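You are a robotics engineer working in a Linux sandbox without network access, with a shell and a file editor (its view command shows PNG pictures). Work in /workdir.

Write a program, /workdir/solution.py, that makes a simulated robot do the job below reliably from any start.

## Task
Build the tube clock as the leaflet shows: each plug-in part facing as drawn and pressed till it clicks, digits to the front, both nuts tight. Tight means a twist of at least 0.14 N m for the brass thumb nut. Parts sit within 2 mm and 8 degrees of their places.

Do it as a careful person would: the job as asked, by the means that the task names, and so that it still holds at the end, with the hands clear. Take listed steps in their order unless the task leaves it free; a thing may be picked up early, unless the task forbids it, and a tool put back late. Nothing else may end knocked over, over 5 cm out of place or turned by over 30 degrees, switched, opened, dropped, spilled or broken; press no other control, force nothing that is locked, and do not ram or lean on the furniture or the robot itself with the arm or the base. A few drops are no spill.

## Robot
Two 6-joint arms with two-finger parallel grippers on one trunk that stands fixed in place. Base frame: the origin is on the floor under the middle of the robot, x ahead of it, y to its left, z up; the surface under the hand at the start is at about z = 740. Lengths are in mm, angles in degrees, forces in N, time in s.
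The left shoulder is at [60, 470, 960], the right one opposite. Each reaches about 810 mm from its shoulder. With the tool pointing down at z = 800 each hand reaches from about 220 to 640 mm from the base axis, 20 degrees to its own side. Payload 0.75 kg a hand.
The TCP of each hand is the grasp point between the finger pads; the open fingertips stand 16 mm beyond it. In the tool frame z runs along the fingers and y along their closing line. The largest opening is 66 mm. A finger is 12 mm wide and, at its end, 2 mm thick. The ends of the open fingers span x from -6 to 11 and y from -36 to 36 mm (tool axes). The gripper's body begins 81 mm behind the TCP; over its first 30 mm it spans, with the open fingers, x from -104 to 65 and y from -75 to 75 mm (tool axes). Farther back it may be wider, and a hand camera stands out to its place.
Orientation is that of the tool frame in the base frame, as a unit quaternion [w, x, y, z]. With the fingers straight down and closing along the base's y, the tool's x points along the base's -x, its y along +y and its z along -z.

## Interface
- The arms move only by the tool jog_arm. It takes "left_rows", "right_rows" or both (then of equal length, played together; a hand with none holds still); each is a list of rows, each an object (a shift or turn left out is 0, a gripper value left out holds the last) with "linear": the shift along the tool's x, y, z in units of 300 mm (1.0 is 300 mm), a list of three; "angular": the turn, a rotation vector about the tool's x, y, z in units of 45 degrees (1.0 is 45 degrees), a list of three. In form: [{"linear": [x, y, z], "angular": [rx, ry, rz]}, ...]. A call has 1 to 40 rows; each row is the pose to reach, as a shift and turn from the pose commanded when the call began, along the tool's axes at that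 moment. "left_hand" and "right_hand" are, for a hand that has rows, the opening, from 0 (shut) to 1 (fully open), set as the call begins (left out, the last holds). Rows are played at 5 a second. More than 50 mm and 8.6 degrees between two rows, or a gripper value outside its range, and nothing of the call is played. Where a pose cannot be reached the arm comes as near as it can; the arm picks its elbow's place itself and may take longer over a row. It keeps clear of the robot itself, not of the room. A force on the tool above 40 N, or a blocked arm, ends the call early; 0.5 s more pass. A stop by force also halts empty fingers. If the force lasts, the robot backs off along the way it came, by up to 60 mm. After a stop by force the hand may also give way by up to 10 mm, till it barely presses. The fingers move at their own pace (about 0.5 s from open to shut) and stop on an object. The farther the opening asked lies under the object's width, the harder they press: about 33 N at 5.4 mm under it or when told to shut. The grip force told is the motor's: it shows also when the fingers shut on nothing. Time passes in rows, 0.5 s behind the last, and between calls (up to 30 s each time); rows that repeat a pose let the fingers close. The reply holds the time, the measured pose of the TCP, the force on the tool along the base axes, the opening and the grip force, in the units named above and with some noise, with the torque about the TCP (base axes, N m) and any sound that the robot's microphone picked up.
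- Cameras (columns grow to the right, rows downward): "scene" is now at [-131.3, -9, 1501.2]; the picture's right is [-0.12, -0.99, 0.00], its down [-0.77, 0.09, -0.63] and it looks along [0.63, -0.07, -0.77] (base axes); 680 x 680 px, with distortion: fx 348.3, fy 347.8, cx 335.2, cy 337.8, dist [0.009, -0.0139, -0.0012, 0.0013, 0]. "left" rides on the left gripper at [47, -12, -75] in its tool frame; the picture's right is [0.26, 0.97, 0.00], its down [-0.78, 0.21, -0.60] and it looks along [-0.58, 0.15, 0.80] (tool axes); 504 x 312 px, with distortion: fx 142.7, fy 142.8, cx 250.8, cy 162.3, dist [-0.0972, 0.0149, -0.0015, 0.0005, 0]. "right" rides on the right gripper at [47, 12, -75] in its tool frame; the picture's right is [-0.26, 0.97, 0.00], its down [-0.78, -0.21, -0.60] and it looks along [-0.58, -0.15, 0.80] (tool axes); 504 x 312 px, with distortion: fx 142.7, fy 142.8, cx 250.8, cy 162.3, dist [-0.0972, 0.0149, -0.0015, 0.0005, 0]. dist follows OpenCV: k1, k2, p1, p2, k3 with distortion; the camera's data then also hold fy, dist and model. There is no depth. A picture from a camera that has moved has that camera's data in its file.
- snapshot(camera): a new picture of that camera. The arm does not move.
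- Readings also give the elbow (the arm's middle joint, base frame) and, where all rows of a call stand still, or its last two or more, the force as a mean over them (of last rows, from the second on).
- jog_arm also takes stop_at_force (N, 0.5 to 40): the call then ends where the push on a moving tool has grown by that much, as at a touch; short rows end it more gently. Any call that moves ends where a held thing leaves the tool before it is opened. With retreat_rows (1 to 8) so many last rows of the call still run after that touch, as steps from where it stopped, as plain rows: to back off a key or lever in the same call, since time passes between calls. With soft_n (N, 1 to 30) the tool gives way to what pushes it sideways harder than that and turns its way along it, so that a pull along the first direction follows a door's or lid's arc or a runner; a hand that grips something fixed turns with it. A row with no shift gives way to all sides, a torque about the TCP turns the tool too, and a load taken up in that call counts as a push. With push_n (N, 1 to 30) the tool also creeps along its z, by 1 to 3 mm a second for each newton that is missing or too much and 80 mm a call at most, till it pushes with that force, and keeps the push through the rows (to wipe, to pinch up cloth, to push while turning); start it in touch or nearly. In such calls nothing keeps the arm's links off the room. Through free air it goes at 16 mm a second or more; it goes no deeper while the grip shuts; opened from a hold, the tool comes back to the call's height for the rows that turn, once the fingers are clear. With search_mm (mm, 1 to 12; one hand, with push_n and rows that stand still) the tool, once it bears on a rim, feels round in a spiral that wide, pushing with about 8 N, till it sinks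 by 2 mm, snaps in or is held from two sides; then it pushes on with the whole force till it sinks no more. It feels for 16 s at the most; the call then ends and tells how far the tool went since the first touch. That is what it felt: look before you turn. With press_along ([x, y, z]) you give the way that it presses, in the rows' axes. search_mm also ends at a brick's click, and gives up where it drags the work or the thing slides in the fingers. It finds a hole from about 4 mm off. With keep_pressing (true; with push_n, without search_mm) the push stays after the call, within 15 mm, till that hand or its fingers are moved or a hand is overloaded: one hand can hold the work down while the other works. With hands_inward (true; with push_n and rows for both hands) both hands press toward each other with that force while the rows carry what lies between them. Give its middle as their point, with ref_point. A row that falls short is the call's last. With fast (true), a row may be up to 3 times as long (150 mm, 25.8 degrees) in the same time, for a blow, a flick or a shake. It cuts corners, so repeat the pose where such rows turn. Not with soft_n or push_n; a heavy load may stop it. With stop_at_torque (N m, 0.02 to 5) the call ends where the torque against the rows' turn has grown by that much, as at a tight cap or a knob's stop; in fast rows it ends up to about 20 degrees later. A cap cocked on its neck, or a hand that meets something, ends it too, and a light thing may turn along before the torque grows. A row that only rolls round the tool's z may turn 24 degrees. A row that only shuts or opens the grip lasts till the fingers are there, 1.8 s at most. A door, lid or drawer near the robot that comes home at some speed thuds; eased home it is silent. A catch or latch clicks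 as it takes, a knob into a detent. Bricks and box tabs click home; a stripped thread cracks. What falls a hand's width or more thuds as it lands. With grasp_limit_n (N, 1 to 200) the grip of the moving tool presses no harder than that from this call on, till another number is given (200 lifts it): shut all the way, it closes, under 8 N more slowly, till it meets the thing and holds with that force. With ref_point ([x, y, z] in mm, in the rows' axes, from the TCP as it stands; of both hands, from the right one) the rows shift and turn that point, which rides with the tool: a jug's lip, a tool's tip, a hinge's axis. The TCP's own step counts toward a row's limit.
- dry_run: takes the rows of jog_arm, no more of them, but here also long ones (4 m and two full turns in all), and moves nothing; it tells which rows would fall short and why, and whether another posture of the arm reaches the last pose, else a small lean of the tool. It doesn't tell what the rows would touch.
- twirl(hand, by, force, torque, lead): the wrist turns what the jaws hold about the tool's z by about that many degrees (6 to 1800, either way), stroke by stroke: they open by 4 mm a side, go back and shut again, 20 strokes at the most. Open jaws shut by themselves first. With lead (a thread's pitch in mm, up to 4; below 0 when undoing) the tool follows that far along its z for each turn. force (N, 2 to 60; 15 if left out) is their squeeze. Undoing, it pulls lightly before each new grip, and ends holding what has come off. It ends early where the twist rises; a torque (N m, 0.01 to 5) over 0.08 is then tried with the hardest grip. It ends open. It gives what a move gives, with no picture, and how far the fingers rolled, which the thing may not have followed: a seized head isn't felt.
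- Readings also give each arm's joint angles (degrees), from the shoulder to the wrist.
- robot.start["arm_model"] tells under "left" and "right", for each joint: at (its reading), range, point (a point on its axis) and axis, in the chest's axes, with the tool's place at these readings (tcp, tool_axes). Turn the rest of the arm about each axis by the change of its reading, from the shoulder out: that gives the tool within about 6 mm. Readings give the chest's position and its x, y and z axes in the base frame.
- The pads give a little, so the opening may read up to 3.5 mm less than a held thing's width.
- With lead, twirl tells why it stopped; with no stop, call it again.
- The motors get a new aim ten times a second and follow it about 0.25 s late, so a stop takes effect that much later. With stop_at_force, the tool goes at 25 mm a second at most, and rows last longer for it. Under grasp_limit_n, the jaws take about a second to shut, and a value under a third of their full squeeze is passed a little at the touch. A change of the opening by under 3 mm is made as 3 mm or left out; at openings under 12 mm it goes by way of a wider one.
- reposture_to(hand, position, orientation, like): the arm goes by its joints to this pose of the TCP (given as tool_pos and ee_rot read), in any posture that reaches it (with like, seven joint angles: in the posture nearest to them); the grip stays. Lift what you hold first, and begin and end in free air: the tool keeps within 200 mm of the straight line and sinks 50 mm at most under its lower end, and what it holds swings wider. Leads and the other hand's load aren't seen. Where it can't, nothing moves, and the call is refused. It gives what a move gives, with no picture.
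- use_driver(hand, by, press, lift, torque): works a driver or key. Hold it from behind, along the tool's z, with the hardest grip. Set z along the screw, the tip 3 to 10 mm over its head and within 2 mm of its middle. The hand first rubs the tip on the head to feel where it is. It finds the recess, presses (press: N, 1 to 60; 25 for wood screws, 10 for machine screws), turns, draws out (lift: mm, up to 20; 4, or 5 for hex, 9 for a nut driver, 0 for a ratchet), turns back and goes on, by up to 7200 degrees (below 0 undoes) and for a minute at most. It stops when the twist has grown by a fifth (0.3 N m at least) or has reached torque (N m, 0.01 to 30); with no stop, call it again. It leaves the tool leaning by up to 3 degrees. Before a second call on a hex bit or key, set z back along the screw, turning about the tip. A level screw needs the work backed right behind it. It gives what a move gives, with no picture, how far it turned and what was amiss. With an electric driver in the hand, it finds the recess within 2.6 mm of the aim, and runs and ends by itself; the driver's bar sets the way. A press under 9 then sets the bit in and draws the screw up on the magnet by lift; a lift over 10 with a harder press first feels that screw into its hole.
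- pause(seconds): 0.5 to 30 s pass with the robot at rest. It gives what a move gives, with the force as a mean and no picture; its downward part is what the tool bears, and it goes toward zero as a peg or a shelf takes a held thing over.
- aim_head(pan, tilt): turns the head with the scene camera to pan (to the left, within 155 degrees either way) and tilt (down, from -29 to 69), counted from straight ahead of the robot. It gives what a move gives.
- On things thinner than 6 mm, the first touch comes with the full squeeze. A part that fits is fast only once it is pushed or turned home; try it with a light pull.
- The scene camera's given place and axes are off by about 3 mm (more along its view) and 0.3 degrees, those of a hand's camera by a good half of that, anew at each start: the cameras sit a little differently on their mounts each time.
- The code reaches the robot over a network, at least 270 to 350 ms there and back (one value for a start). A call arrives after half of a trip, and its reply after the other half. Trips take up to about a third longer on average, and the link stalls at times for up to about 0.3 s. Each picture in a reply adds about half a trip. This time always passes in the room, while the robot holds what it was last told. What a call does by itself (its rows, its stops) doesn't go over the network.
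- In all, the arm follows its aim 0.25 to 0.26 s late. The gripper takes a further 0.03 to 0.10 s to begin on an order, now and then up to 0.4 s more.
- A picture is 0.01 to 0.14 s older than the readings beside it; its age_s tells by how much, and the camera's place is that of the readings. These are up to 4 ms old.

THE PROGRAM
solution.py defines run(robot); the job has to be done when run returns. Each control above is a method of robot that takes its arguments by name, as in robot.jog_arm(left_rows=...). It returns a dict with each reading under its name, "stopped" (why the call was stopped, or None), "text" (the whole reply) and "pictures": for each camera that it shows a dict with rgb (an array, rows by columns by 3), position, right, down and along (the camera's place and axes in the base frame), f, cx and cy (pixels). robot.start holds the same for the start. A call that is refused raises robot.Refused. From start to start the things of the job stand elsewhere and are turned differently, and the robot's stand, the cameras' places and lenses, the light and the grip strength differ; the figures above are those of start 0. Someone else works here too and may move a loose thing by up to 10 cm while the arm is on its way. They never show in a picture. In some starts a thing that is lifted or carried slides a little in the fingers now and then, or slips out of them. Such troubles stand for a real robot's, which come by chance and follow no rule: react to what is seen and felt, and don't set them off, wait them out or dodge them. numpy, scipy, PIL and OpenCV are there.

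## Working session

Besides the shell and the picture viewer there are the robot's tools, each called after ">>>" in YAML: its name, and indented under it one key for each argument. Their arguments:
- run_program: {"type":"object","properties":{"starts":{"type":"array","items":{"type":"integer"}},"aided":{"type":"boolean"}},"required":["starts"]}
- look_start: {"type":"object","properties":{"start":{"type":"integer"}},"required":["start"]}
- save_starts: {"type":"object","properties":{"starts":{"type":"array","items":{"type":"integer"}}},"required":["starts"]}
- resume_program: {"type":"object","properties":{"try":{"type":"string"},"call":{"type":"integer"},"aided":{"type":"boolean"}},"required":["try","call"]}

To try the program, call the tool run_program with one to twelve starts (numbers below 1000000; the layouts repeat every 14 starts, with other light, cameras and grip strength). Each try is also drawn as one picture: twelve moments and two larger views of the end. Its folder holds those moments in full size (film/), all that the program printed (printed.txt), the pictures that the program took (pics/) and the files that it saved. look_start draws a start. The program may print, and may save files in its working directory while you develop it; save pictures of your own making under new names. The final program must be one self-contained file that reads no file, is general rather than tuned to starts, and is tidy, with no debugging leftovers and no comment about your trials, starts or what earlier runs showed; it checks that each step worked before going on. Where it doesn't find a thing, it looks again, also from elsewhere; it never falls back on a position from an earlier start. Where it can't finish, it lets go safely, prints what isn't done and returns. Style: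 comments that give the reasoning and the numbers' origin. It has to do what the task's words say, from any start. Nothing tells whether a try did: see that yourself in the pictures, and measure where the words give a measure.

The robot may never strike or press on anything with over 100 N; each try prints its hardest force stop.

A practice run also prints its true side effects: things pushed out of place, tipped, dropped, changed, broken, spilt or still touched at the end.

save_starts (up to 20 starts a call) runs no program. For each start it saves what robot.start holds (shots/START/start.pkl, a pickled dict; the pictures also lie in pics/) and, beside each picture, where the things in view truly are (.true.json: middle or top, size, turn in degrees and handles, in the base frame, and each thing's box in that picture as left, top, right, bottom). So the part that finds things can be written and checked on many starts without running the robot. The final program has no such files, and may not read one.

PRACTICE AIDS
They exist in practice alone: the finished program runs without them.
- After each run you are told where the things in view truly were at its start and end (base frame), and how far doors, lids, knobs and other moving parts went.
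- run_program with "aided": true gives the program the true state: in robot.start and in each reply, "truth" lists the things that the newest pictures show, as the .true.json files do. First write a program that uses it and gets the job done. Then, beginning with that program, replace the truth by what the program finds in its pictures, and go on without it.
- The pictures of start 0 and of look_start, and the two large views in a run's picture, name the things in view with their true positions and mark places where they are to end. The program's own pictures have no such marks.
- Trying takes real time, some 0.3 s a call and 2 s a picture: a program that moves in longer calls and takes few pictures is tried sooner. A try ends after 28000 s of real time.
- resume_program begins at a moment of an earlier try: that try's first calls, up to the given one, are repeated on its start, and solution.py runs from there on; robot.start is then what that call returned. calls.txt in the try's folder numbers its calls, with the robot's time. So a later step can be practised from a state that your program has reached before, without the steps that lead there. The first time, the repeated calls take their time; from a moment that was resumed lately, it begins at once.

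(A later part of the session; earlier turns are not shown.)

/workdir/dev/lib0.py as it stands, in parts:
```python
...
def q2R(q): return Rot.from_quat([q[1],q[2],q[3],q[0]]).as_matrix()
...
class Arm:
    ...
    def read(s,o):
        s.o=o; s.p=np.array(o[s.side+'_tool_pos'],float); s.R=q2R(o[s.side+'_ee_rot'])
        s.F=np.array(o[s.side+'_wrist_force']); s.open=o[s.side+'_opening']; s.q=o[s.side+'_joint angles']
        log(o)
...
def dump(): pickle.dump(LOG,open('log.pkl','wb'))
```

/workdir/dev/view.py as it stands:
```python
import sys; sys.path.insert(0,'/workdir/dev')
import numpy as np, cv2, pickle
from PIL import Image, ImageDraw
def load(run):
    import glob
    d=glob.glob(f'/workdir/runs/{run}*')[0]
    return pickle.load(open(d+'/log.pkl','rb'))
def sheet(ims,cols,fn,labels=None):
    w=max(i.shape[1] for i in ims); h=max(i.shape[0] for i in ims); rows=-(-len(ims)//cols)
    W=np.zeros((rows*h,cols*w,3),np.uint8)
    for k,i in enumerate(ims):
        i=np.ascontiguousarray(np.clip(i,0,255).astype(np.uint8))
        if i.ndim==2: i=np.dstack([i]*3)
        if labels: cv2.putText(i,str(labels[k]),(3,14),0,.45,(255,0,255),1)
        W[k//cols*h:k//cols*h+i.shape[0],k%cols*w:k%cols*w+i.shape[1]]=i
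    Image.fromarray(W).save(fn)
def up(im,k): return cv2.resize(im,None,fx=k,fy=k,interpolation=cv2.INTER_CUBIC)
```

View /workdir/v/a.png

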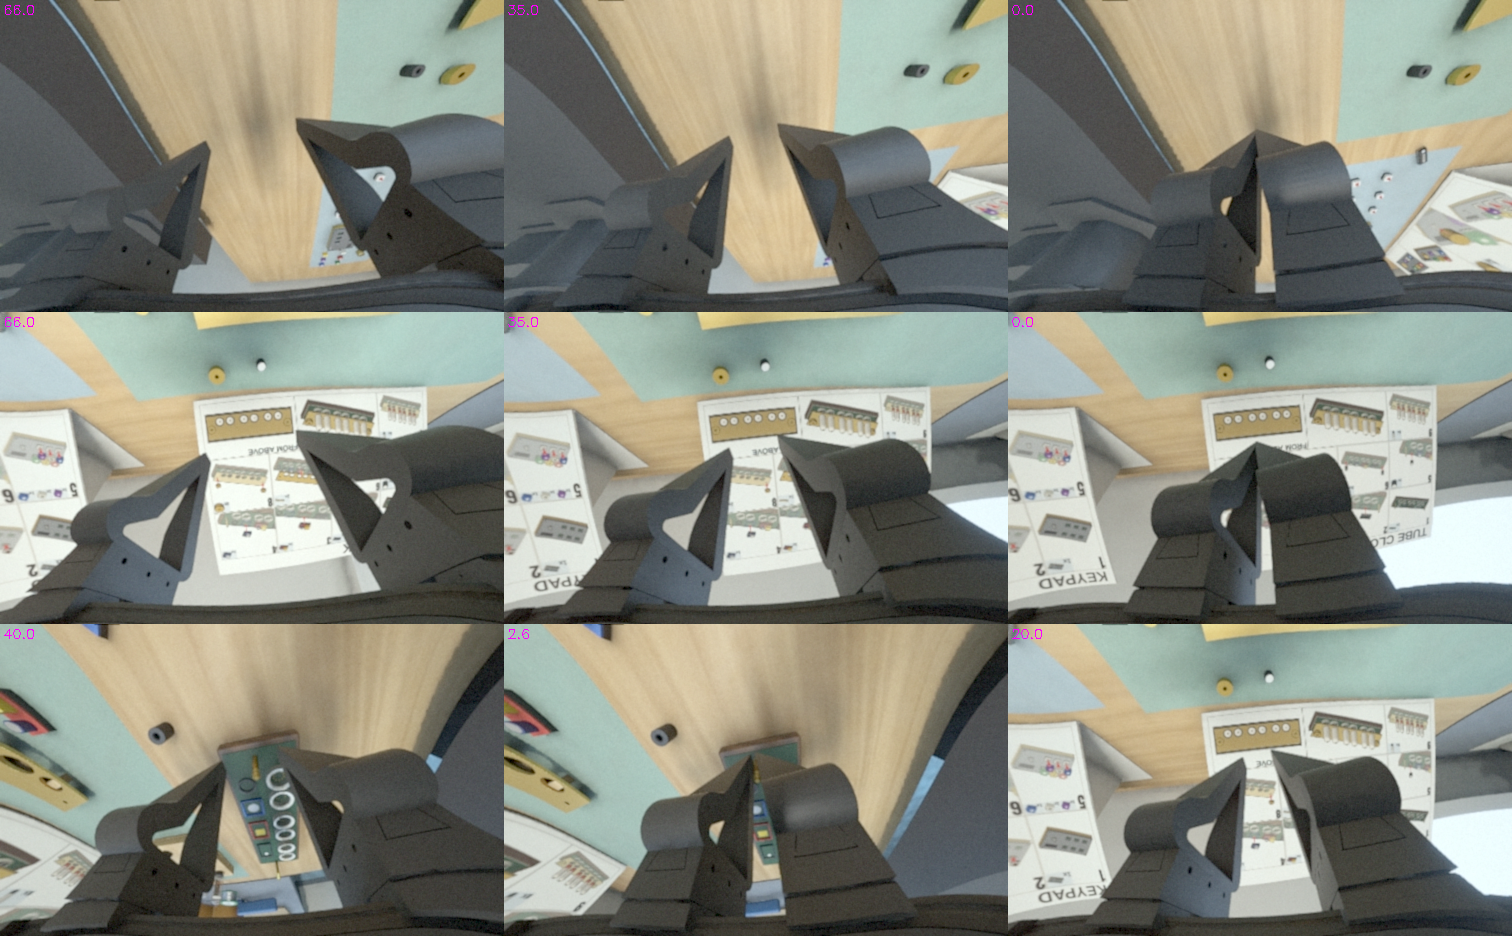

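View /workdir/v/b.png

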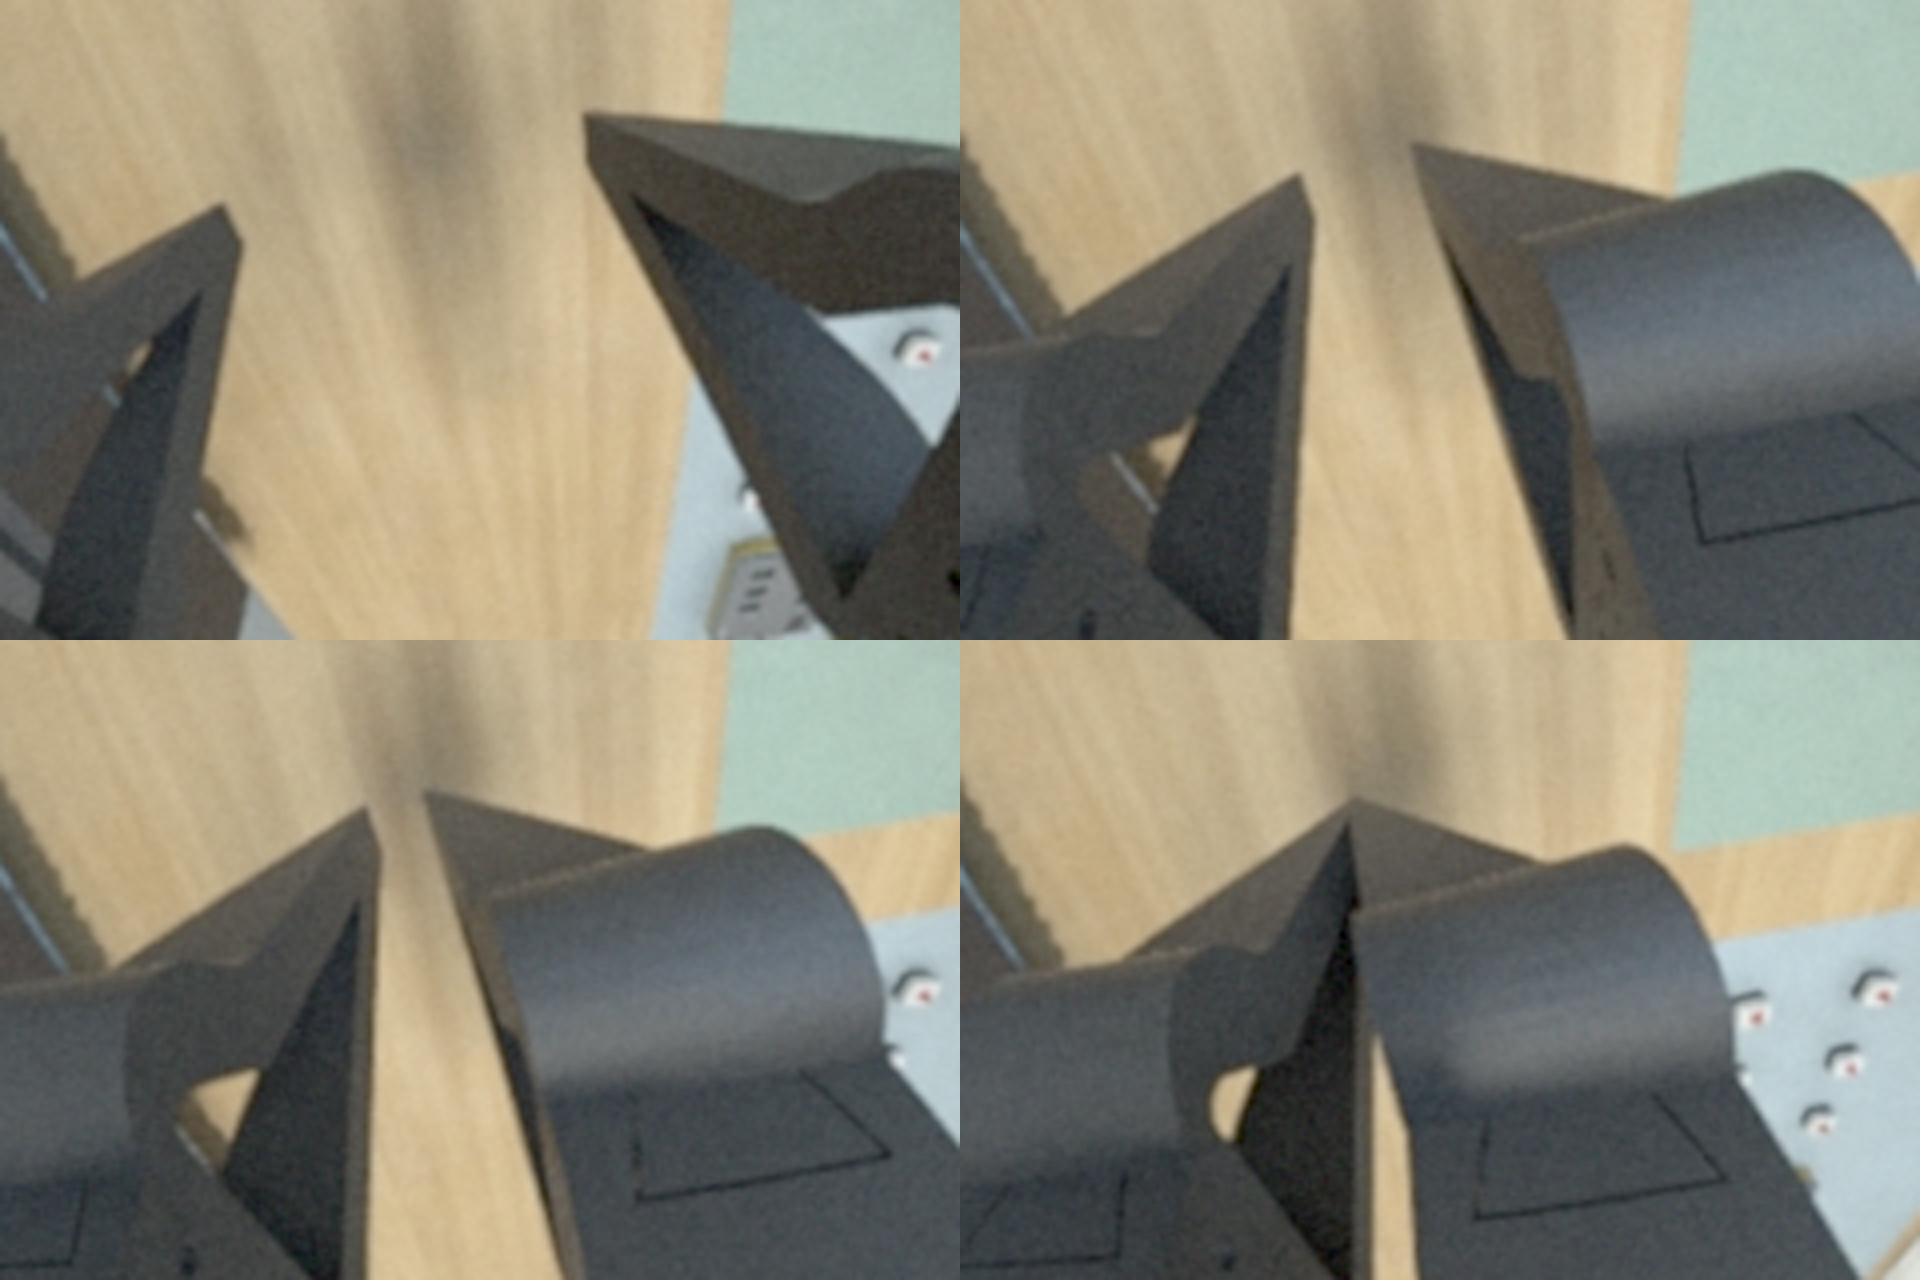

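```bash
cd /workdir; mkdir -p src; cat > src/a_geom.py <<'EOF'
import time

import cv2
import numpy as np
from scipy.spatial.transform import Rotation

# ----------------------------------------------------------------------------
# Poses.  A pose is a 4 x 4 matrix; lengths are in mm, angles in degrees.
# ----------------------------------------------------------------------------

X, Y, Z = np.eye(3)


def turn(vector):
    """The 3 x 3 matrix of a rotation vector."""
    return cv2.Rodrigues(np.radians(np.asarray(vector, float)))[0]


def turn_of(matrix):
    """The rotation vector of a rotation matrix or a pose."""
    return Rotation.from_matrix(matrix[:3, :3]).as_rotvec(degrees=True)


def pose(place=(0, 0, 0), axes=None):
    out = np.eye(4)
    out[:3, 3] = place
    if axes is not None:
        out[:3, :3] = axes[:3, :3]
    return out


def level(x, y, z, yaw=0.0):
    """The pose of a thing that stands upright."""
    return pose((x, y, z), turn(Z * yaw))


def inv(frame):
    return pose(-frame[:3, :3].T @ frame[:3, 3], frame[:3, :3].T)


def carry(frame, points):
    """Points given in a frame, as seen from outside of it."""
    return np.asarray(points, float) @ frame[:3, :3].T + frame[:3, 3]


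def shifted(frame, by):
    return pose(frame[:3, 3] + by, frame)


def nudged(frame, step):
    """A frame shifted by step[:3] and turned about its origin by step[3:]."""
    return pose(frame[:3, 3] + step[:3], turn(step[3:]) @ frame[:3, :3])


def gap(frame, other):
    """The step that takes other to frame."""
    return np.r_[frame[:3, 3] - other[:3, 3], turn_of(frame[:3, :3] @ other[:3, :3].T)]


def yaw_of(frame):
    return np.degrees(np.arctan2(frame[1, 0] - frame[0, 1], frame[0, 0] + frame[1, 1]))


def tilt_of(frame):
    return np.degrees(np.arccos(np.clip(frame[2, 2], -1, 1)))


def wrap(angle, period=360.0):
    return (angle + period / 2) % period - period / 2


def norm(vector):
    return float(np.linalg.norm(vector))

EOF
cat > src/c_vision.py <<'EOF'

# ----------------------------------------------------------------------------
# Seeing.  A thing is measured by drawing its model as the camera would see it
# and moving the model until drawing and picture agree.
# ----------------------------------------------------------------------------

# Four rays a pixel, on a turned grid so that edges fall in quarter-pixel steps.
SUB_PIXELS = np.array([(-1, -3), (3, -1), (1, 3), (-3, 1)]) / 8.0
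LENS_BLUR = 0.8
FAR = np.float32(1e6)


def blur(image, sigma):
    if sigma <= 0:
        return image
    return cv2.GaussianBlur(image, (0, 0), sigma, borderType=cv2.BORDER_REPLICATE).reshape(image.shape)


def grow(mask, pixels):
    disc = cv2.getStructuringElement(cv2.MORPH_ELLIPSE, (2 * pixels + 1, 2 * pixels + 1))
    return cv2.dilate(mask.astype(np.uint8), disc) > 0


class Lens:
    """A camera's pixels and their rays, with OpenCV's distortion model."""

    def __init__(self, picture):
        self.height, self.width = picture["rgb"].shape[:2]
        self.focus = np.array([picture["f"], picture.get("fy", picture["f"])])
        self.middle = np.array([picture["cx"], picture["cy"]])
        self.dist = np.array(picture.get("dist", np.zeros(5)), float)
        grid = np.stack(np.meshgrid(np.arange(self.width), np.arange(self.height)), -1)
        rays = self.rays(grid)[..., :2]
        by_row, by_column = np.gradient(rays, axis=(0, 1))
        slope = np.stack([by_column, by_row], -1)
        self.flat = rays.astype(np.float32)
        self.sub = np.stack([rays + slope @ offset for offset in SUB_PIXELS]).astype(np.float32)
        self.stretch = np.linalg.inv(slope).astype(np.float32)
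        self.widest = 1.3 * np.linalg.norm(rays, axis=-1).max()

    def bend(self, flat):
        k1, k2, p1, p2, k3 = self.dist
        x, y = flat[..., 0], flat[..., 1]
        r2 = x * x + y * y
        scale = 1 + r2 * (k1 + r2 * (k2 + r2 * k3))
        return np.stack([x * scale + 2 * p1 * x * y + p2 * (r2 + 2 * x * x),
                         y * scale + 2 * p2 * x * y + p1 * (r2 + 2 * y * y)], -1)

    def rays(self, pixels):
        wanted = (np.asarray(pixels, float) - self.middle) / self.focus
        flat = wanted.copy()
        for _ in range(25):
            flat -= 0.8 * (self.bend(flat) - wanted)
        return np.concatenate([flat, np.ones_like(flat[..., :1])], -1)

    def pixels(self, points):
        """Where points in the camera's frame fall; those behind it land outside the picture."""
        flat = points[..., :2] / np.maximum(points[..., 2:], 1e-3)
        flat = flat / np.maximum(np.linalg.norm(flat, axis=-1, keepdims=True) / self.widest, 1)
        return self.bend(flat) * self.focus + self.middle

    def window(self, points, margin):
        """The part of the picture that holds these points, as left, top, right, bottom."""
        at = self.pixels(points)
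        size = (self.width, self.height)
        return (*np.clip(np.floor(at.min(0) - margin), 0, size).astype(int),
                *np.clip(np.ceil(at.max(0) + margin + 1), 0, size).astype(int))


class Solid:
    """An upright prism.  Its outline and its holes are (x, y, radius) or (x, y, half length, half width).

    top, side and inner name its paints; faces with the same name share one colour.
    """

    def __init__(self, outline, low, high, top, side=None, holes=(), inner=None):
        self.outline, self.low, self.high, self.holes = outline, low, high, holes
        self.top, self.side = top, side or top
        self.inner = inner or self.side
        x, y, a, b = *outline[:3], outline[-1]
        if len(outline) == 3:
            rim = [(1.083 * np.cos(t), 1.083 * np.sin(t)) for t in np.arange(8) * np.pi / 4]
        else:
            rim = [(i, j) for i in (-1, -0.5, 0, 0.5, 1) for j in (-1, 1)]
        self.corners = np.array([(x + a * i, y + b * j, z) for i, j in rim for z in (low, high)])

    def moved(self, x, y, z):
        def shift(shape):
            return (shape[0] + x, shape[1] + y) + tuple(shape[2:])
        return Solid(shift(self.outline), self.low + z, self.high + z, self.top, self.side,
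                     [shift(hole) for hole in self.holes], self.inner)


def crossing(shape, eye, dx, dy):
    """Where rays enter and leave an upright outline, and whether they do so through its ends."""
    ex, ey = np.float32(eye[0] - shape[0]), np.float32(eye[1] - shape[1])
    if len(shape) == 3:
        square = dx * dx + dy * dy
        middle = -(ex * dx + ey * dy) / square
        rest = np.float32(shape[2] ** 2) * square - (ex * dy - ey * dx) ** 2
        half = np.sqrt(np.maximum(rest, 0)) / square
        return np.where(rest > 0, middle - half, FAR), middle + half, False, False
    mid_x, mid_y = -ex / dx, -ey / dy
    half_x, half_y = np.float32(shape[2]) / np.abs(dx), np.float32(shape[3]) / np.abs(dy)
    in_x, in_y, out_x, out_y = mid_x - half_x, mid_y - half_y, mid_x + half_x, mid_y + half_y
    return np.maximum(in_x, in_y), np.minimum(out_x, out_y), in_x > in_y, out_x < out_y


def draw(solids, seen, lens, window):
    """Casts rays at solids whose pose in the camera's frame is seen.

    Gives each ray's face number (0: none) and depth, and the faces as (paint, kind).
    """
    left, top, right, bottom = window
    flat = lens.sub[:, top:bottom, left:right]
    axes = seen[:3, :3].astype(np.float32)
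    rays = [flat[..., 0] * axes[0, k] + flat[..., 1] * axes[1, k] + axes[2, k] for k in range(3)]
    for ray in rays:
        ray[np.abs(ray) < 1e-6] = 1e-6
    eye = inv(seen)[:3, 3]
    depth = np.full(flat.shape[:3], FAR, np.float32)
    label = np.zeros(flat.shape[:3], np.int32)
    faces = {None: 0}

    def face(paint, kind):
        return faces.setdefault((paint, kind), len(faces))

    def wall(paint, kind, ends):
        if ends is False:
            return face(paint, kind)
        return np.where(ends, face(paint, kind + " end"), face(paint, kind))

    for solid in solids:
        a, b, c, d = lens.window(carry(seen, solid.corners), 2)
        part = np.s_[:, max(b - top, 0):max(d - top, 0), max(a - left, 0):max(c - left, 0)]
        dx, dy, dz = (ray[part] for ray in rays)
        if not dx.size:
            continue
        upper, lower = np.float32(solid.high - eye[2]) / dz, np.float32(solid.low - eye[2]) / dz
        lid, floor = np.minimum(upper, lower), np.maximum(upper, lower)
        enter, leave, ends, _ = crossing(solid.outline, eye, dx, dy)
        hit = np.maximum(lid, enter)
        what = np.where(lid >= enter, face(solid.top, "top"), wall(solid.side, "side", ends))
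        for hole in solid.holes:
            enter, beyond, _, ends = crossing(hole, eye, dx, dy)
            inside = (enter < hit) & (hit < beyond)
            hit = np.where(inside, beyond, hit)
            what = np.where(inside, wall(solid.inner, "inner", ends), what)
        nearer = (hit > 0) & (hit <= np.minimum(floor, leave)) & (hit < depth[part])
        np.copyto(depth[part], hit, where=nearer)
        np.copyto(label[part], what, where=nearer)
    return label, depth, list(faces)[1:]


def corners_of(solids):
    return np.concatenate([solid.corners for solid in solids])


def nominal(faces):
    """The faces' colours under even light; walls get a good half of what tops get."""
    return np.array([np.multiply(PAINTS[paint], 1.0 if kind == "top" else 0.55) for paint, kind in faces],
                    np.float32).reshape(-1, 3)


class Shot:
    """A picture, the pose of its camera and the pixels that show something else than the work."""

    def __init__(self, rgb, lens, camera, hidden=None):
        self.image = np.asarray(rgb, np.float32)
        self.lens, self.camera = lens, camera
        self.hidden = np.zeros(self.image.shape[:2], bool) if hidden is None else hidden

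    def pixels(self, points):
        return self.lens.pixels(carry(inv(self.camera), points))

    def on_level(self, pixels, height):
        """The points at that height that show in these pixels."""
        rays = self.lens.rays(pixels) @ self.camera[:3, :3].T
        return self.camera[:3, 3] + rays * (height - self.camera[2, 3]) / rays[..., 2:]

    def cover(self, solids, frame, margin=2):
        """The pixels that solids at this pose would fill."""
        seen = inv(self.camera) @ frame
        left, top, right, bottom = window = self.lens.window(carry(seen, corners_of(solids)), 2)
        mask = np.zeros_like(self.hidden)
        mask[top:bottom, left:right] = draw(solids, seen, self.lens, window)[0].any(0)
        return grow(mask, margin)

    def without(self, mask):
        return Shot(self.image, self.lens, self.camera, self.hidden | mask)


class Match:
    """A model at one pose, laid over a picture that is softened by soft pixels."""

    def __init__(self, shot, solids, frame, soft=0.0, window=None, stiff=3.0):
        self.frame, self.shot = frame, shot
        self.seen = inv(shot.camera) @ frame
        self.window = window or shot.lens.window(carry(self.seen, corners_of(solids)), 5 + 2.5 * soft)
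        left, top, right, bottom = self.window
        self.part = np.s_[top:bottom, left:right]
        self.score = self.shown = self.area = 0.0
        if min(right - left, bottom - top) < 6:
            return
        label, self.depth, self.faces = draw(solids, self.seen, shot.lens, self.window)
        size, count = label.shape[1:], len(self.faces) + 1
        slots = np.arange(size[0] * size[1]).reshape(size) * count
        shares = np.bincount((slots + label).ravel(), minlength=slots.size * count).astype(np.float32)
        self.sigma = float(np.hypot(LENS_BLUR, soft))
        self.shares = shares = blur(shares.reshape(*size, count) / len(SUB_PIXELS), self.sigma)
        free = (~shot.hidden[self.part]).astype(np.float32)
        self.body = 1 - shares[..., 0]
        self.area = float((self.body * free).sum())
        if self.area < 8:
            return
        self.shown = self.area / float(self.body.sum())
        self.image = self.spread(shot.image[self.part], free, soft)
        # What lies behind the thing is taken to go on from around it.
        around = free * (self.body < 0.04)
        self.ground = self.spread(self.image, around, 1.5 + soft, always=True)
        self.weight = free * (blur(self.body, 1.0 + 0.5 * soft) > 0.02)
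        self.paint(stiff)

    @staticmethod
    def spread(image, known, sigma, always=False):
        """A blur that draws on the known pixels alone; with always it fills the whole window."""
        if sigma <= 0:
            return image
        stack = np.dstack([image * known[..., None], known])
        sums = blur(stack, sigma)
        if always:
            sums += 0.01 * blur(stack, 2.5 * sigma) + 1e-4 * stack.mean((0, 1))
        return sums[..., :3] / np.maximum(sums[..., 3:], 1e-9)

    def paint(self, stiff):
        """Light differs from face to face, so each gets the colour that fits best; stiff pixels' worth
        of its nominal colour keeps the small ones sensible."""
        used = self.weight > 0
        shares = self.shares[used][:, 1:]
        rest = (self.image - self.shares[..., :1] * self.ground)[used]
        expected = nominal(self.faces)
        plain = shares @ expected
        self.gain = (plain * rest).sum() / max((plain * plain).sum(), 1e-6)
        self.colours = np.linalg.solve(shares.T @ shares + stiff * np.eye(len(expected)),
                                       shares.T @ rest + stiff * self.gain * expected).astype(np.float32)
        self.own = self.shares[..., 1:] @ self.colours
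        self.drawn = self.own + self.shares[..., :1] * self.ground
        self.error = self.edges(self.image - self.drawn)
        # The score is the share of the picture's edges that the drawing explains.
        left_over = (self.error ** 2).sum(-1)[used].sum()
        self.score = 1 - float(left_over / max((self.edges(self.image) ** 2).sum(-1)[used].sum(), 1e-6))

    def edges(self, image):
        """Takes out slow changes, such as shadows and sheen."""
        known = self.weight[..., None]
        sigma = 2.5 * self.sigma
        return (image - blur(image * known, sigma) / np.maximum(blur(known, sigma), 1e-4)) * known

    def equations(self):
        """The normal equations for a step of the pose (mm and degrees, in the camera's outer frame)."""
        lens, camera = self.shot.lens, self.shot.camera
        reach = int(2 * self.sigma + 1.5)
        depth = self.depth.min(0)
        nearby = cv2.erode(depth, np.ones((2 * reach + 1, 2 * reach + 1), np.uint8))
        depth = np.where(depth < FAR, cv2.erode(depth, np.ones((3, 3), np.uint8)), nearby)
        used = (self.weight > 0) & (depth < FAR)
        slopes = []
        for axis in (1, 0):
            slope = np.gradient(self.own, axis=axis) - self.ground * np.gradient(self.body, axis=axis)[..., None]
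            slopes.append(self.edges(slope)[used])
        flat, depth = lens.flat[self.part][used], depth[used]
        across = np.zeros((len(flat), 2, 3), np.float32)
        across[:, 0, 0] = across[:, 1, 1] = 1
        across[:, :, 2] = -flat
        per_mm = (lens.stretch[self.part][used] @ across / depth[:, None, None]) @ camera[:3, :3].T
        arms = carry(camera, np.c_[flat, np.ones(len(flat))] * depth[:, None]) - self.frame[:3, 3]
        flow = np.concatenate([per_mm, np.radians(np.cross(arms[:, None], per_mm))], -1)
        rows = -np.stack(slopes, -1) @ flow
        error = self.error[used]
        # Errors well above the usual ones come from things that the model lacks, and count less.
        size = blur((self.error ** 2).sum(-1), 1.0)[used] / 3
        usual = max(float(np.median(size)), 2.0)
        weight = 1 / (usual + 0.25 * size) / (4 * np.pi * self.sigma ** 2)
        weighted = (rows * weight[:, None, None]).reshape(-1, 6)
        return weighted.T @ rows.reshape(-1, 6), weighted.T @ error.ravel()


def fit(shots, solids, frame, doubt, softs=(2.0, 0.7, 0.0), prior=None, rounds=4):
    """Moves solids from frame to where one picture or several show them.

    doubt tells by how many mm and degrees the prior pose may be off.  The answer is the first
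    picture's Match, with the pose's information matrix as sure.
    """
    shots = shots if isinstance(shots, list) else [shots]
    prior = frame if prior is None else prior
    pull = np.diag(1 / np.square(np.asarray(doubt, float)))
    sure = pull
    for soft in softs:
        for _ in range(rounds):
            matches = [Match(shot, solids, frame, soft) for shot in shots]
            parts = [match.equations() for match in matches if match.shown]
            if not parts:
                break
            sure = pull + sum(part[0] for part in parts)
            step = np.linalg.solve(sure, sum(part[1] for part in parts) - pull @ gap(frame, prior))
            before = shots[0].pixels(carry(frame, solids[0].corners))
            moved = np.median(np.linalg.norm(
                shots[0].pixels(carry(nudged(frame, step), solids[0].corners)) - before, axis=-1))
            frame = nudged(frame, step * min(1, (1.5 + 1.5 * soft) / max(moved, 1e-6)))
            if moved < 0.06 + 0.2 * soft:
                break
    best = matches[0]
    best.frame, best.sure = frame, sure
    return best

EOF
cat > dev/fingers.py <<'EOF'
import sys; sys.path.insert(0,'/workdir/dev')
from view import *
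exec(open('/workdir/src/a_geom.py').read()); exec(open('/workdir/src/c_vision.py').read())
from lib0 import q2R
np.set_printoptions(suppress=True,precision=3,linewidth=200)
def campose(p): return pose(p['position'],np.stack([p['right'],p['down'],p['along']],1))
for i in (0,3,8):
    s=pickle.load(open(f'/workdir/shots/{i}/start.pkl','rb'))
    for side in ('left','right'):
        T=pose(s[side+'_tool_pos'],q2R(s[side+'_ee_rot'])); p=s['pictures'][side]
        print(i,side,(inv(T)@campose(p))[:3].T.ravel(),p['f'],p['cx'],p['cy'],p['dist'])
L=load('007'); S=[o for o in L if o['tag']]
p=S[0]['pics']['right']; lens=Lens(p)
C=inv(pose(S[0]['arm'][1],S[0]['arm'][2]))@campose(p)
def tri(obs):
    A=[];b=[]
    for op,sg,u,v in obs:
        d=C[:3,:3]@lens.rays([u,v]); o=C[:3,3].copy(); d/=norm(d)
        d[1]*=sg; o[1]=o[1]*sg-op/2
        P=np.eye(3)-np.outer(d,d); A.append(P); b.append(P@o)
    A=np.vstack(A); b=np.concatenate(b); x=np.linalg.lstsq(A,b,rcond=None)[0]; return x,np.abs(A@x-b).max()
f=lambda x,y:(150+(x%960+.5)/4-.5,90+(y%640+.5)/4-.5)
print('C',tri([(66,1,*f(584,112)),(66,-1,*f(223,203)),(20,1,*f(1411,142)),(20,-1,*f(1300,173)),(10,1,*f(424,792)),(10,-1,*f(367,806))]))
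print('B',tri([(66,1,*f(587,160)),(66,-1,*f(242,243)),(20,-1,*f(1315,216)),(10,-1,*f(381,852))]))
print('A',tri([(66,1,358,249),(66,-1,193,262),(35,1,322,253),(35,-1,218,262),(0,-1,252,262)]))
print('ridge',tri([(66,1,*f(808,202)),(20,1,*f(1515,243)),(20,-1,*f(1165,335)),(10,-1,*f(243,965)),(0,-1,*f(1275,955))]))
EOF
python3 dev/fingers.py
```

```text
0 left [  0.256   0.967   0.001  -0.777   0.207  -0.595  -0.575   0.152   0.804  46.861 -12.786 -75.879] 142.7 250.8 162.3 [-0.097  0.015 -0.002  0.001  0.   ]
0 right [ -0.256   0.967   0.001  -0.777  -0.205  -0.596  -0.575  -0.153   0.803  48.21   12.231 -75.847] 142.7 250.8 162.3 [-0.097  0.015 -0.002  0.001  0.   ]
3 left [  0.256   0.967  -0.     -0.775   0.205  -0.597  -0.577   0.153   0.802  47.51  -12.172 -75.931] 142.7 250.8 162.3 [-0.097  0.015 -0.002  0.001  0.   ]
3 right [ -0.255   0.967  -0.001  -0.776  -0.206  -0.597  -0.577  -0.152   0.802  45.939  13.034 -75.843] 142.7 250.8 162.3 [-0.097  0.015 -0.002  0.001  0.   ]
8 left [  0.259   0.966  -0.002  -0.776   0.207  -0.596  -0.576   0.156   0.803  47.461 -12.218 -76.4  ] 142.7 250.8 162.3 [-0.097  0.015 -0.002  0.001  0.   ]
8 right [ -0.256   0.967  -0.003  -0.775  -0.207  -0.597  -0.578  -0.15    0.802  45.727  12.911 -75.723] 142.7 250.8 162.3 [-0.097  0.015 -0.002  0.001  0.   ]
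C (array([ 6.03 ,  1.174, 24.256]), np.float64(1.665589071098655))
B (array([-1.962,  0.139, 20.79 ]), np.float64(1.7467069333301672))
A (array([-34.001,   9.87 , -49.168]), np.float64(2.542341655621138))
ridge (array([ 14.346,   8.51 , -28.969]), np.float64(3.2336629009838216))
```

```bash
cd /workdir; cat >> dev/fingers.py <<'EOF'
ims=[]
for side,(x,y) in (('right',(190,100)),('left',(190,100))):
  for i in range(14):
    s=pickle.load(open(f'/workdir/shots/{i}/start.pkl','rb')); im=255*(s['pictures'][side]['rgb']/255.)**.6
    im=up(im[y:y+70,x:x+125],3)
    for u,v in ((205.5,140.5),(296,117.6)) if side=='right' else ((501.6-205.5,140.5),(501.6-296,117.6)):
        cv2.circle(im,(int((u-x+.5)*3),int((v-y+.5)*3)),2,(255,0,0),-1)
    ims.append(im)
sheet(ims,5,'v/a.png')
EOF
python3 dev/fingers.py >/dev/null
```

```text
(no output)
```

View /workdir/v/a.png

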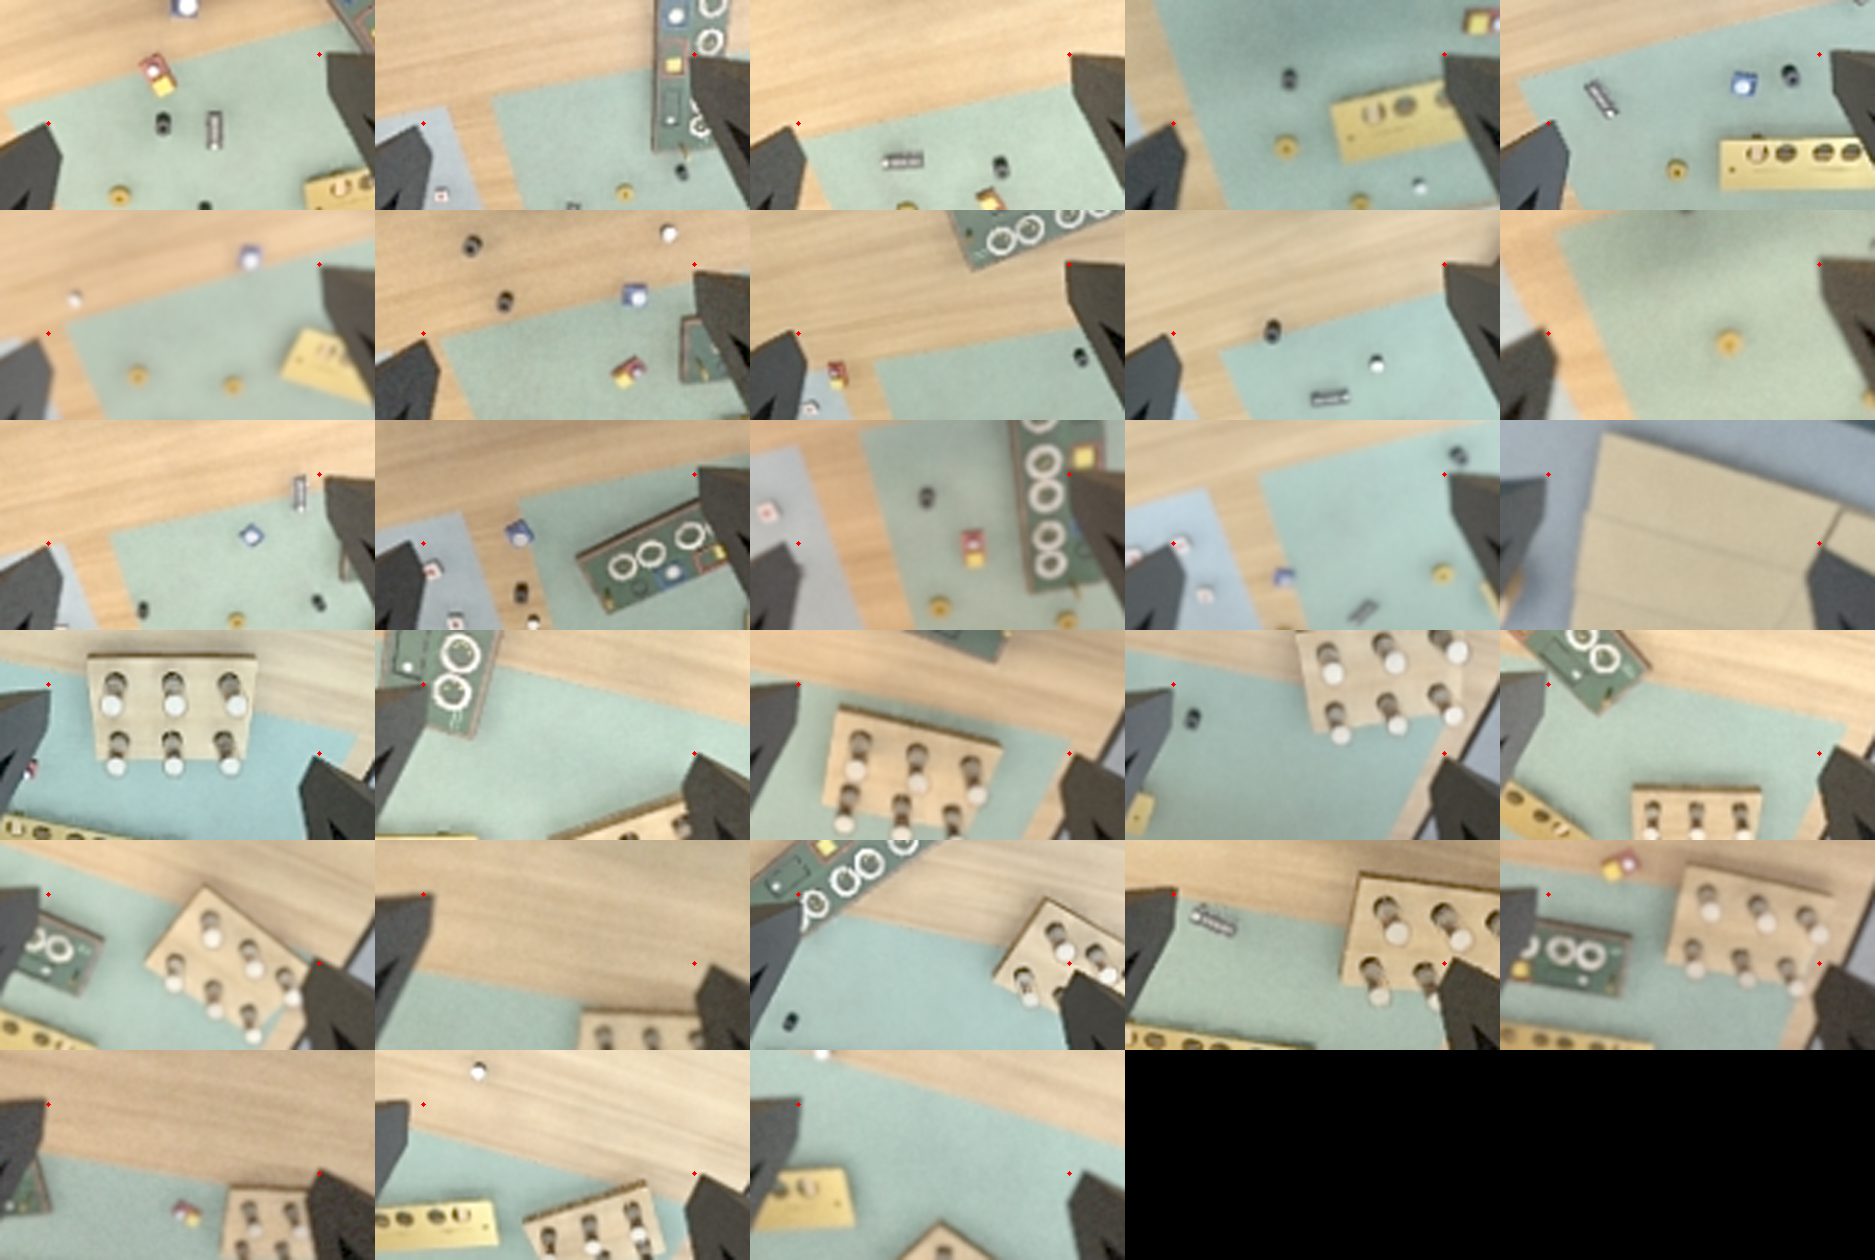

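```bash
cd /workdir; cat > dev/common.py <<'EOF'
import sys; sys.path.insert(0,'/workdir/dev')
from view import *
import glob,json,os
from scipy.spatial.transform import Rotation
for _f in sorted(glob.glob('/workdir/src/[a-z]_*.py')): exec(compile(open(_f).read(),_f,'exec'))
np.set_printoptions(suppress=True,precision=2,linewidth=200)
def q2R(q): return Rotation.from_quat([q[1],q[2],q[3],q[0]]).as_matrix()
def campose(p):
    u,_,v=np.linalg.svd(np.stack([p['right'],p['down'],p['along']],1)); return pose(p['position'],u@v)
def start(i): return pickle.load(open(f'/workdir/shots/{i}/start.pkl','rb'))
EOF
cat > dev/fingers2.py <<'EOF'
from common import *
from scipy.optimize import least_squares
from scipy.ndimage import map_coordinates
L=load('007'); S=[o for o in L if o['tag'] and o['tag'][0]=='fing']
lens=Lens(S[0]['pics']['right'])
views=[]; cams={}
for i in range(14):
    s=start(i)
    for side in ('left','right'):
        T=pose(s[side+'_tool_pos'],q2R(s[side+'_ee_rot'])); p=s['pictures'][side]
        cams[i,side]=inv(T)@campose(p); views.append(((i,side),66,p['rgb']))
for k in range(6):
    views.append(((3,'right'),S[k]['arm'][3],np.maximum(S[k]['pics']['right']['rgb'],S[k+6]['pics']['right']['rgb'])))
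keys=list(cams)
print('given mean',[ (s,np.mean([cams[k][:3,3] for k in keys if k[1]==s],0),np.std([cams[k][:3,3] for k in keys if k[1]==s],0)) for s in ('left','right')])
# lines: x,y at z=16 and z=-20
x=np.r_[[-4,.5,-20,5],[6.5,2.5,12,8],1.0,np.zeros(len(keys)*3)]
def line(x,k,z):
    a=x[4*k:4*k+4]; t=(16-z)/36; return np.c_[a[0]+(a[2]-a[0])*t,a[1]+(a[3]-a[1])*t,z]
def proj(x,key,op,k,sg,z):
    P=line(x,k,z); P[:,1]=(P[:,1]+op/2*x[8])*sg
    C=shifted(cams[key],x[9+3*keys.index(key):][:3]); return lens.pixels(carry(inv(C),P))
from scipy.optimize import least_squares
# manual seeds for the near-side ridge from start 3
f=lambda x,y:(150+(x%960+.5)/4-.5,90+(y%640+.5)/4-.5)
seed=[((3,'right'),66,1,1,[f(584,112),f(950,147)]),((3,'right'),66,1,-1,[f(223,203),f(80,277)]),((3,'right'),20,1,1,[f(1411,142),f(1660,195)]),((3,'right'),20,1,-1,[f(1300,173),f(1070,315)]),
((3,'right'),66,0,1,[f(587,160),f(815,600)]),((3,'right'),66,0,-1,[f(242,243),f(203,470)]),((3,'right'),20,0,-1,[f(1315,216),f(1288,630)]),((3,'right'),20,0,1,[f(1442,240),f(1570,630)])]
zz=np.linspace(40,-60,200)
def dist(x,key,op,k,sg,pts):
    P=line(x,k,np.array([16.,-20])); P[:,1]=(P[:,1]+op/2*x[8])*sg
    C=shifted(cams[key],x[9+3*keys.index(key):][:3]); Q=carry(inv(C),P); n=np.cross(Q[0],Q[1]); n/=norm(n)
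    return (pts@n)/np.linalg.norm(pts,axis=1)*143
obs=[(a,b,c,d,lens.rays(np.array(e))) for a,b,c,d,e in seed]
def res(x): return np.concatenate([dist(x,*o)*(1 if len(o[4])<3 else .4) for o in obs]+[x[9:]/1.5*.3,[(x[8]-1)*300]])
x=least_squares(res,x).x; print(x[:9],res(x)[:16])
for it,rad in enumerate((7,4,2.5,2.5)):
    obs=[]
    for key,op,rgb in views:
        g=blur(rgb.astype('f4').mean(2),.7)
        for k in (0,1):
            for sg in (1,-1):
                near=(sg>0)==(key[1]=='right')
                if k==0 and near and op<19: continue
                if k==0 and op<5: continue
                z=np.linspace(10,-20,16) if k==0 else np.linspace(12,-8,12)
                p=proj(x,key,op,k,sg,z); t=p[-1]-p[0]; t/=norm(t); n=np.array([t[1],-t[0]])
                if k==0 and n[0]*sg>0: n=-n
                if k==1 and n[1]>0: n=-n
                s=np.arange(-rad,rad+.01,.1)
                q=p[:,None]+s[None,:,None]*n
                prof=lambda d:map_coordinates(g,[q[...,1]+d*n[1],q[...,0]+d*n[0]],order=3)
                gr=prof(.7)-prof(-.7); j=gr.argmax(1); ok=(gr.max(1)>8)&(j>0)&(j<len(s)-1)
                if ok.sum()>3: obs.append((key,op,k,sg,lens.rays((p+s[j][:,None]*n)[ok])))
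    r=least_squares(res,x,loss='soft_l1',f_scale=.1); x=r.x; print(x[:9],np.median(abs(r.fun))/.4)
D=x[9:].reshape(-1,3)
for s in ('left','right'):
    d=np.array([D[i] for i,k in enumerate(keys) if k[1]==s]); g=np.array([cams[k][:3,3] for k in keys if k[1]==s]); print(s,d.mean(0),d.std(0),'true std',(d+g).std(0))
print(D[keys.index((3,'right'))],D[keys.index((3,'left'))])
for o in obs:
    if o[0]==(3,'right'): print(o[1:4],np.round(np.median(dist(x,*o)),2),end='; ')
pickle.dump((x,keys,cams),open('/workdir/dev/fing.pkl','wb'))
C=shifted(cams[3,'right'],D[keys.index((3,'right'))])
def tri(obs):
    A=[];b=[]
    for op,sg,u,v in obs:
        d=C[:3,:3]@lens.rays([u,v]); o=C[:3,3].copy(); d/=norm(d)
        d[1]*=sg; o[1]=o[1]*sg-op/2
        P=np.eye(3)-np.outer(d,d); A.append(P); b.append(P@o)
    A=np.vstack(A); b=np.concatenate(b); x=np.linalg.lstsq(A,b,rcond=None)[0]; return x,np.abs(A@x-b).max()
print('C',tri([(66,1,*f(584,112)),(66,-1,*f(223,203)),(20,1,*f(1411,142)),(20,-1,*f(1300,173)),(10,1,*f(424,792)),(10,-1,*f(367,806))]))
print('B',tri([(66,1,*f(587,160)),(66,-1,*f(242,243)),(20,-1,*f(1315,216)),(10,-1,*f(381,852))]))
print('A',tri([(66,1,358,249),(66,-1,193,262),(35,1,322,253),(35,-1,218,262),(0,-1,252,262)]))
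EOF
cd dev; python3 fingers2.py
```

```text
given mean [('left', array([ 47.12, -12.54, -75.99]), array([0.53, 0.42, 0.26])), ('right', array([ 47.27,  12.6 , -75.68]), array([1.02, 0.83, 0.15]))]
[ -4.24   0.91 -17.29   4.63   6.86   2.52  14.23  18.23   1.  ] [-0.01  0.58 -0.16  0.8  -0.11 -0.16 -0.35  0.06  0.23 -0.37  0.39 -0.46 -0.07  0.07 -0.16  0.22]
[ -1.14   0.25 -14.07   3.81   9.06   2.77  16.49  17.69   1.  ] 0.09258280617502908
[ -1.09   0.25 -13.99   3.77   9.12   2.59  16.4   18.05   1.  ] 0.09035872584875496
[ -1.07   0.25 -13.96   3.76   9.16   2.44  16.38  18.11   1.  ] 0.09048802798260577
[ -1.07   0.25 -13.99   3.78   9.14   2.5   16.38  18.13   1.  ] 0.09121315242640297
left [0.03 0.04 0.39] [1.93 1.65 2.43] true std [1.91 1.32 2.42]
right [ 0.16 -0.28  0.2 ] [1.62 1.33 1.55] true std [1.16 0.9  1.54]
[ 2.57 -0.68 -1.52] [-0.01 -0.55  0.01]
(66, 0, 1) -0.0; (66, 0, -1) 0.0; (66, 1, 1) -0.09; (66, 1, -1) 0.1; (66.0, 0, 1) 0.09; (66.0, 0, -1) 0.0; (66.0, 1, 1) -0.05; (66.0, 1, -1) 0.14; (50.0, 0, 1) 0.05; (50.0, 0, -1) -0.05; (50.0, 1, 1) -0.09; (50.0, 1, -1) 0.1; (35.0, 0, 1) 0.0; (35.0, 0, -1) -0.05; (35.0, 1, 1) 0.0; (35.0, 1, -1) 0.01; (20.0, 0, 1) -0.28; (20.0, 0, -1) 0.05; (20.0, 1, 1) -0.09; (20.0, 1, -1) -0.09; (10.0, 0, -1) -0.0; (10.0, 1, 1) -0.09; (10.0, 1, -1) -0.09; (0.0, 1, 1) 0.83; (0.0, 1, -1) -0.68; C (array([ 8.76,  0.42, 17.95]), np.float64(0.38861680135685717))
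B (array([ 0.18,  0.03, 16.48]), np.float64(0.3549917081656009))
A (array([-29.  ,   8.53, -52.42]), np.float64(1.265333871866794))
```

```bash
cd /workdir; cat > dev/fingers3.py <<'EOF'
from common import *
from scipy.ndimage import binary_fill_holes
L=load('007'); S=[o for o in L if o['tag'] and o['tag'][0]=='fing']
lens=Lens(S[0]['pics']['right'])
x,keys,cams=pickle.load(open('fing.pkl','rb')); C=shifted(cams[3,'right'],x[9:].reshape(-1,3)[keys.index((3,'right'))])
M=[];I=[]
for k in range(6):
    im=np.maximum(S[k]['pics']['right']['rgb'],S[k+6]['pics']['right']['rgb']); I.append(im)
    g=im.astype('f4').min(2); m=(g<62); m[:95]=0; m[:,:8]=m[:,8:9]
    n,lab=cv2.connectedComponents(m.astype('u1')); m=lab==lab[305,250]
    hole=binary_fill_holes(m)&~m; n,lab=cv2.connectedComponents(hole.astype('u1'))
    m=m|hole
    M.append(m)
H=[np.array([(0,0,17),(9,.4,18),(9.1,2.5,16),(-29,8.5,-52),(16.4,18,-20),(14,4,-20),(18,28,-42),(-25,35,-55),(15,7,-45.)]),
   np.array([(14,7,-33),(24,8,-42),(22,9,-56),(14,33,-33),(24,33,-42),(22,33,-56),(-20,10,-60),(-20,35,-60.)]),
   np.array([(14,10,-52),(14,36,-52),(14,12,-85),(14,45,-85),(-30,12,-85),(-30,45,-85),(-27,10,-55.)])]
def mask(H,op):
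    m=np.zeros((312,504),'u1')
    for h in H:
        for sg in (1,-1):
            P=h.copy(); P[:,1]=(P[:,1]+op/2)*sg; Q=carry(inv(C),P); Q[:,2]=np.maximum(Q[:,2],2)
            fl=(Q[:,:2]/Q[:,2:]).astype('f4'); hull=Q[cv2.convexHull(fl,returnPoints=False)[:,0]]
            t=np.linspace(0,1,6,endpoint=False)[None,:,None]
            pts=(hull[:,None]*(1-t)+np.roll(hull,-1,0)[:,None]*t).reshape(-1,3)
            cv2.fillPoly(m,[np.round(lens.pixels(pts)*8).astype('i4')],1,shift=3)
    return m>0
ops=[S[k]['arm'][3] for k in range(6)]
W=np.ones((312,504)); W[275:]=0; W[:,:70]=0; W[220:]*=.3
def cost(H): 
    c=0
    for op,m in zip(ops,M):
        d=mask(H,op); c+=(W*((d&~m)*1+(m&~d)*2.5)).sum()
    return c
best=cost(H)
for st in (4,2,2,1,1,.5):
    for i,h in enumerate(H):
        for j in range(len(h)):
            if i==0 and j<3 or i==0 and j==4: continue
            for a in range(3):
                for s in (st,-st):
                    while True:
                        h[j,a]+=s; c=cost(H)
                        if c<best-3: best=c
                        else: h[j,a]-=s; break
    print(best)
for h in H: print([tuple(float(v) for v in p) for p in h])
ims=[]
for op,im in zip(ops,I):
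    im=(255*(im/255.)**.6).astype('u1'); d=mask(H,op); im[d&~grow(~d,1)==0]=im[d&~grow(~d,1)==0]; im[d&grow(~d,1)]=(255,0,0); ims.append(im)
sheet(ims,3,'/workdir/v/a.png')
EOF
cd dev; time python3 fingers3.py
```

```text
20784.100000000002
17146.050000000003
15426.75
14841.900000000001
14223.2
13477.749999999998
[(0.0, 0.0, 17.0), (9.0, 0.4, 18.0), (9.1, 2.5, 16.0), (-28.0, 8.5, -71.0), (16.4, 18.0, -20.0), (13.0, 3.0, -26.0), (22.0, 25.0, -44.0), (-25.0, 35.0, -55.0), (20.0, 5.5, -69.0)]
[(20.0, 11.5, -33.0), (24.0, 8.0, -42.0), (22.0, 9.0, -56.0), (14.0, 33.0, -33.0), (26.0, 33.0, -44.0), (22.5, 28.0, -56.0), (-20.0, 10.0, -60.0), (-18.0, 34.0, -71.0)]
[(-2.0, 30.0, -52.0), (17.0, 29.0, -52.0), (14.0, 12.0, -85.0), (14.0, 34.0, -87.0), (-30.0, 12.0, -85.0), (-30.0, 45.0, -85.0), (-27.0, 10.0, -55.0)]
real	0m10.456s
user	0m10.437s
sys	0m0.164s
```

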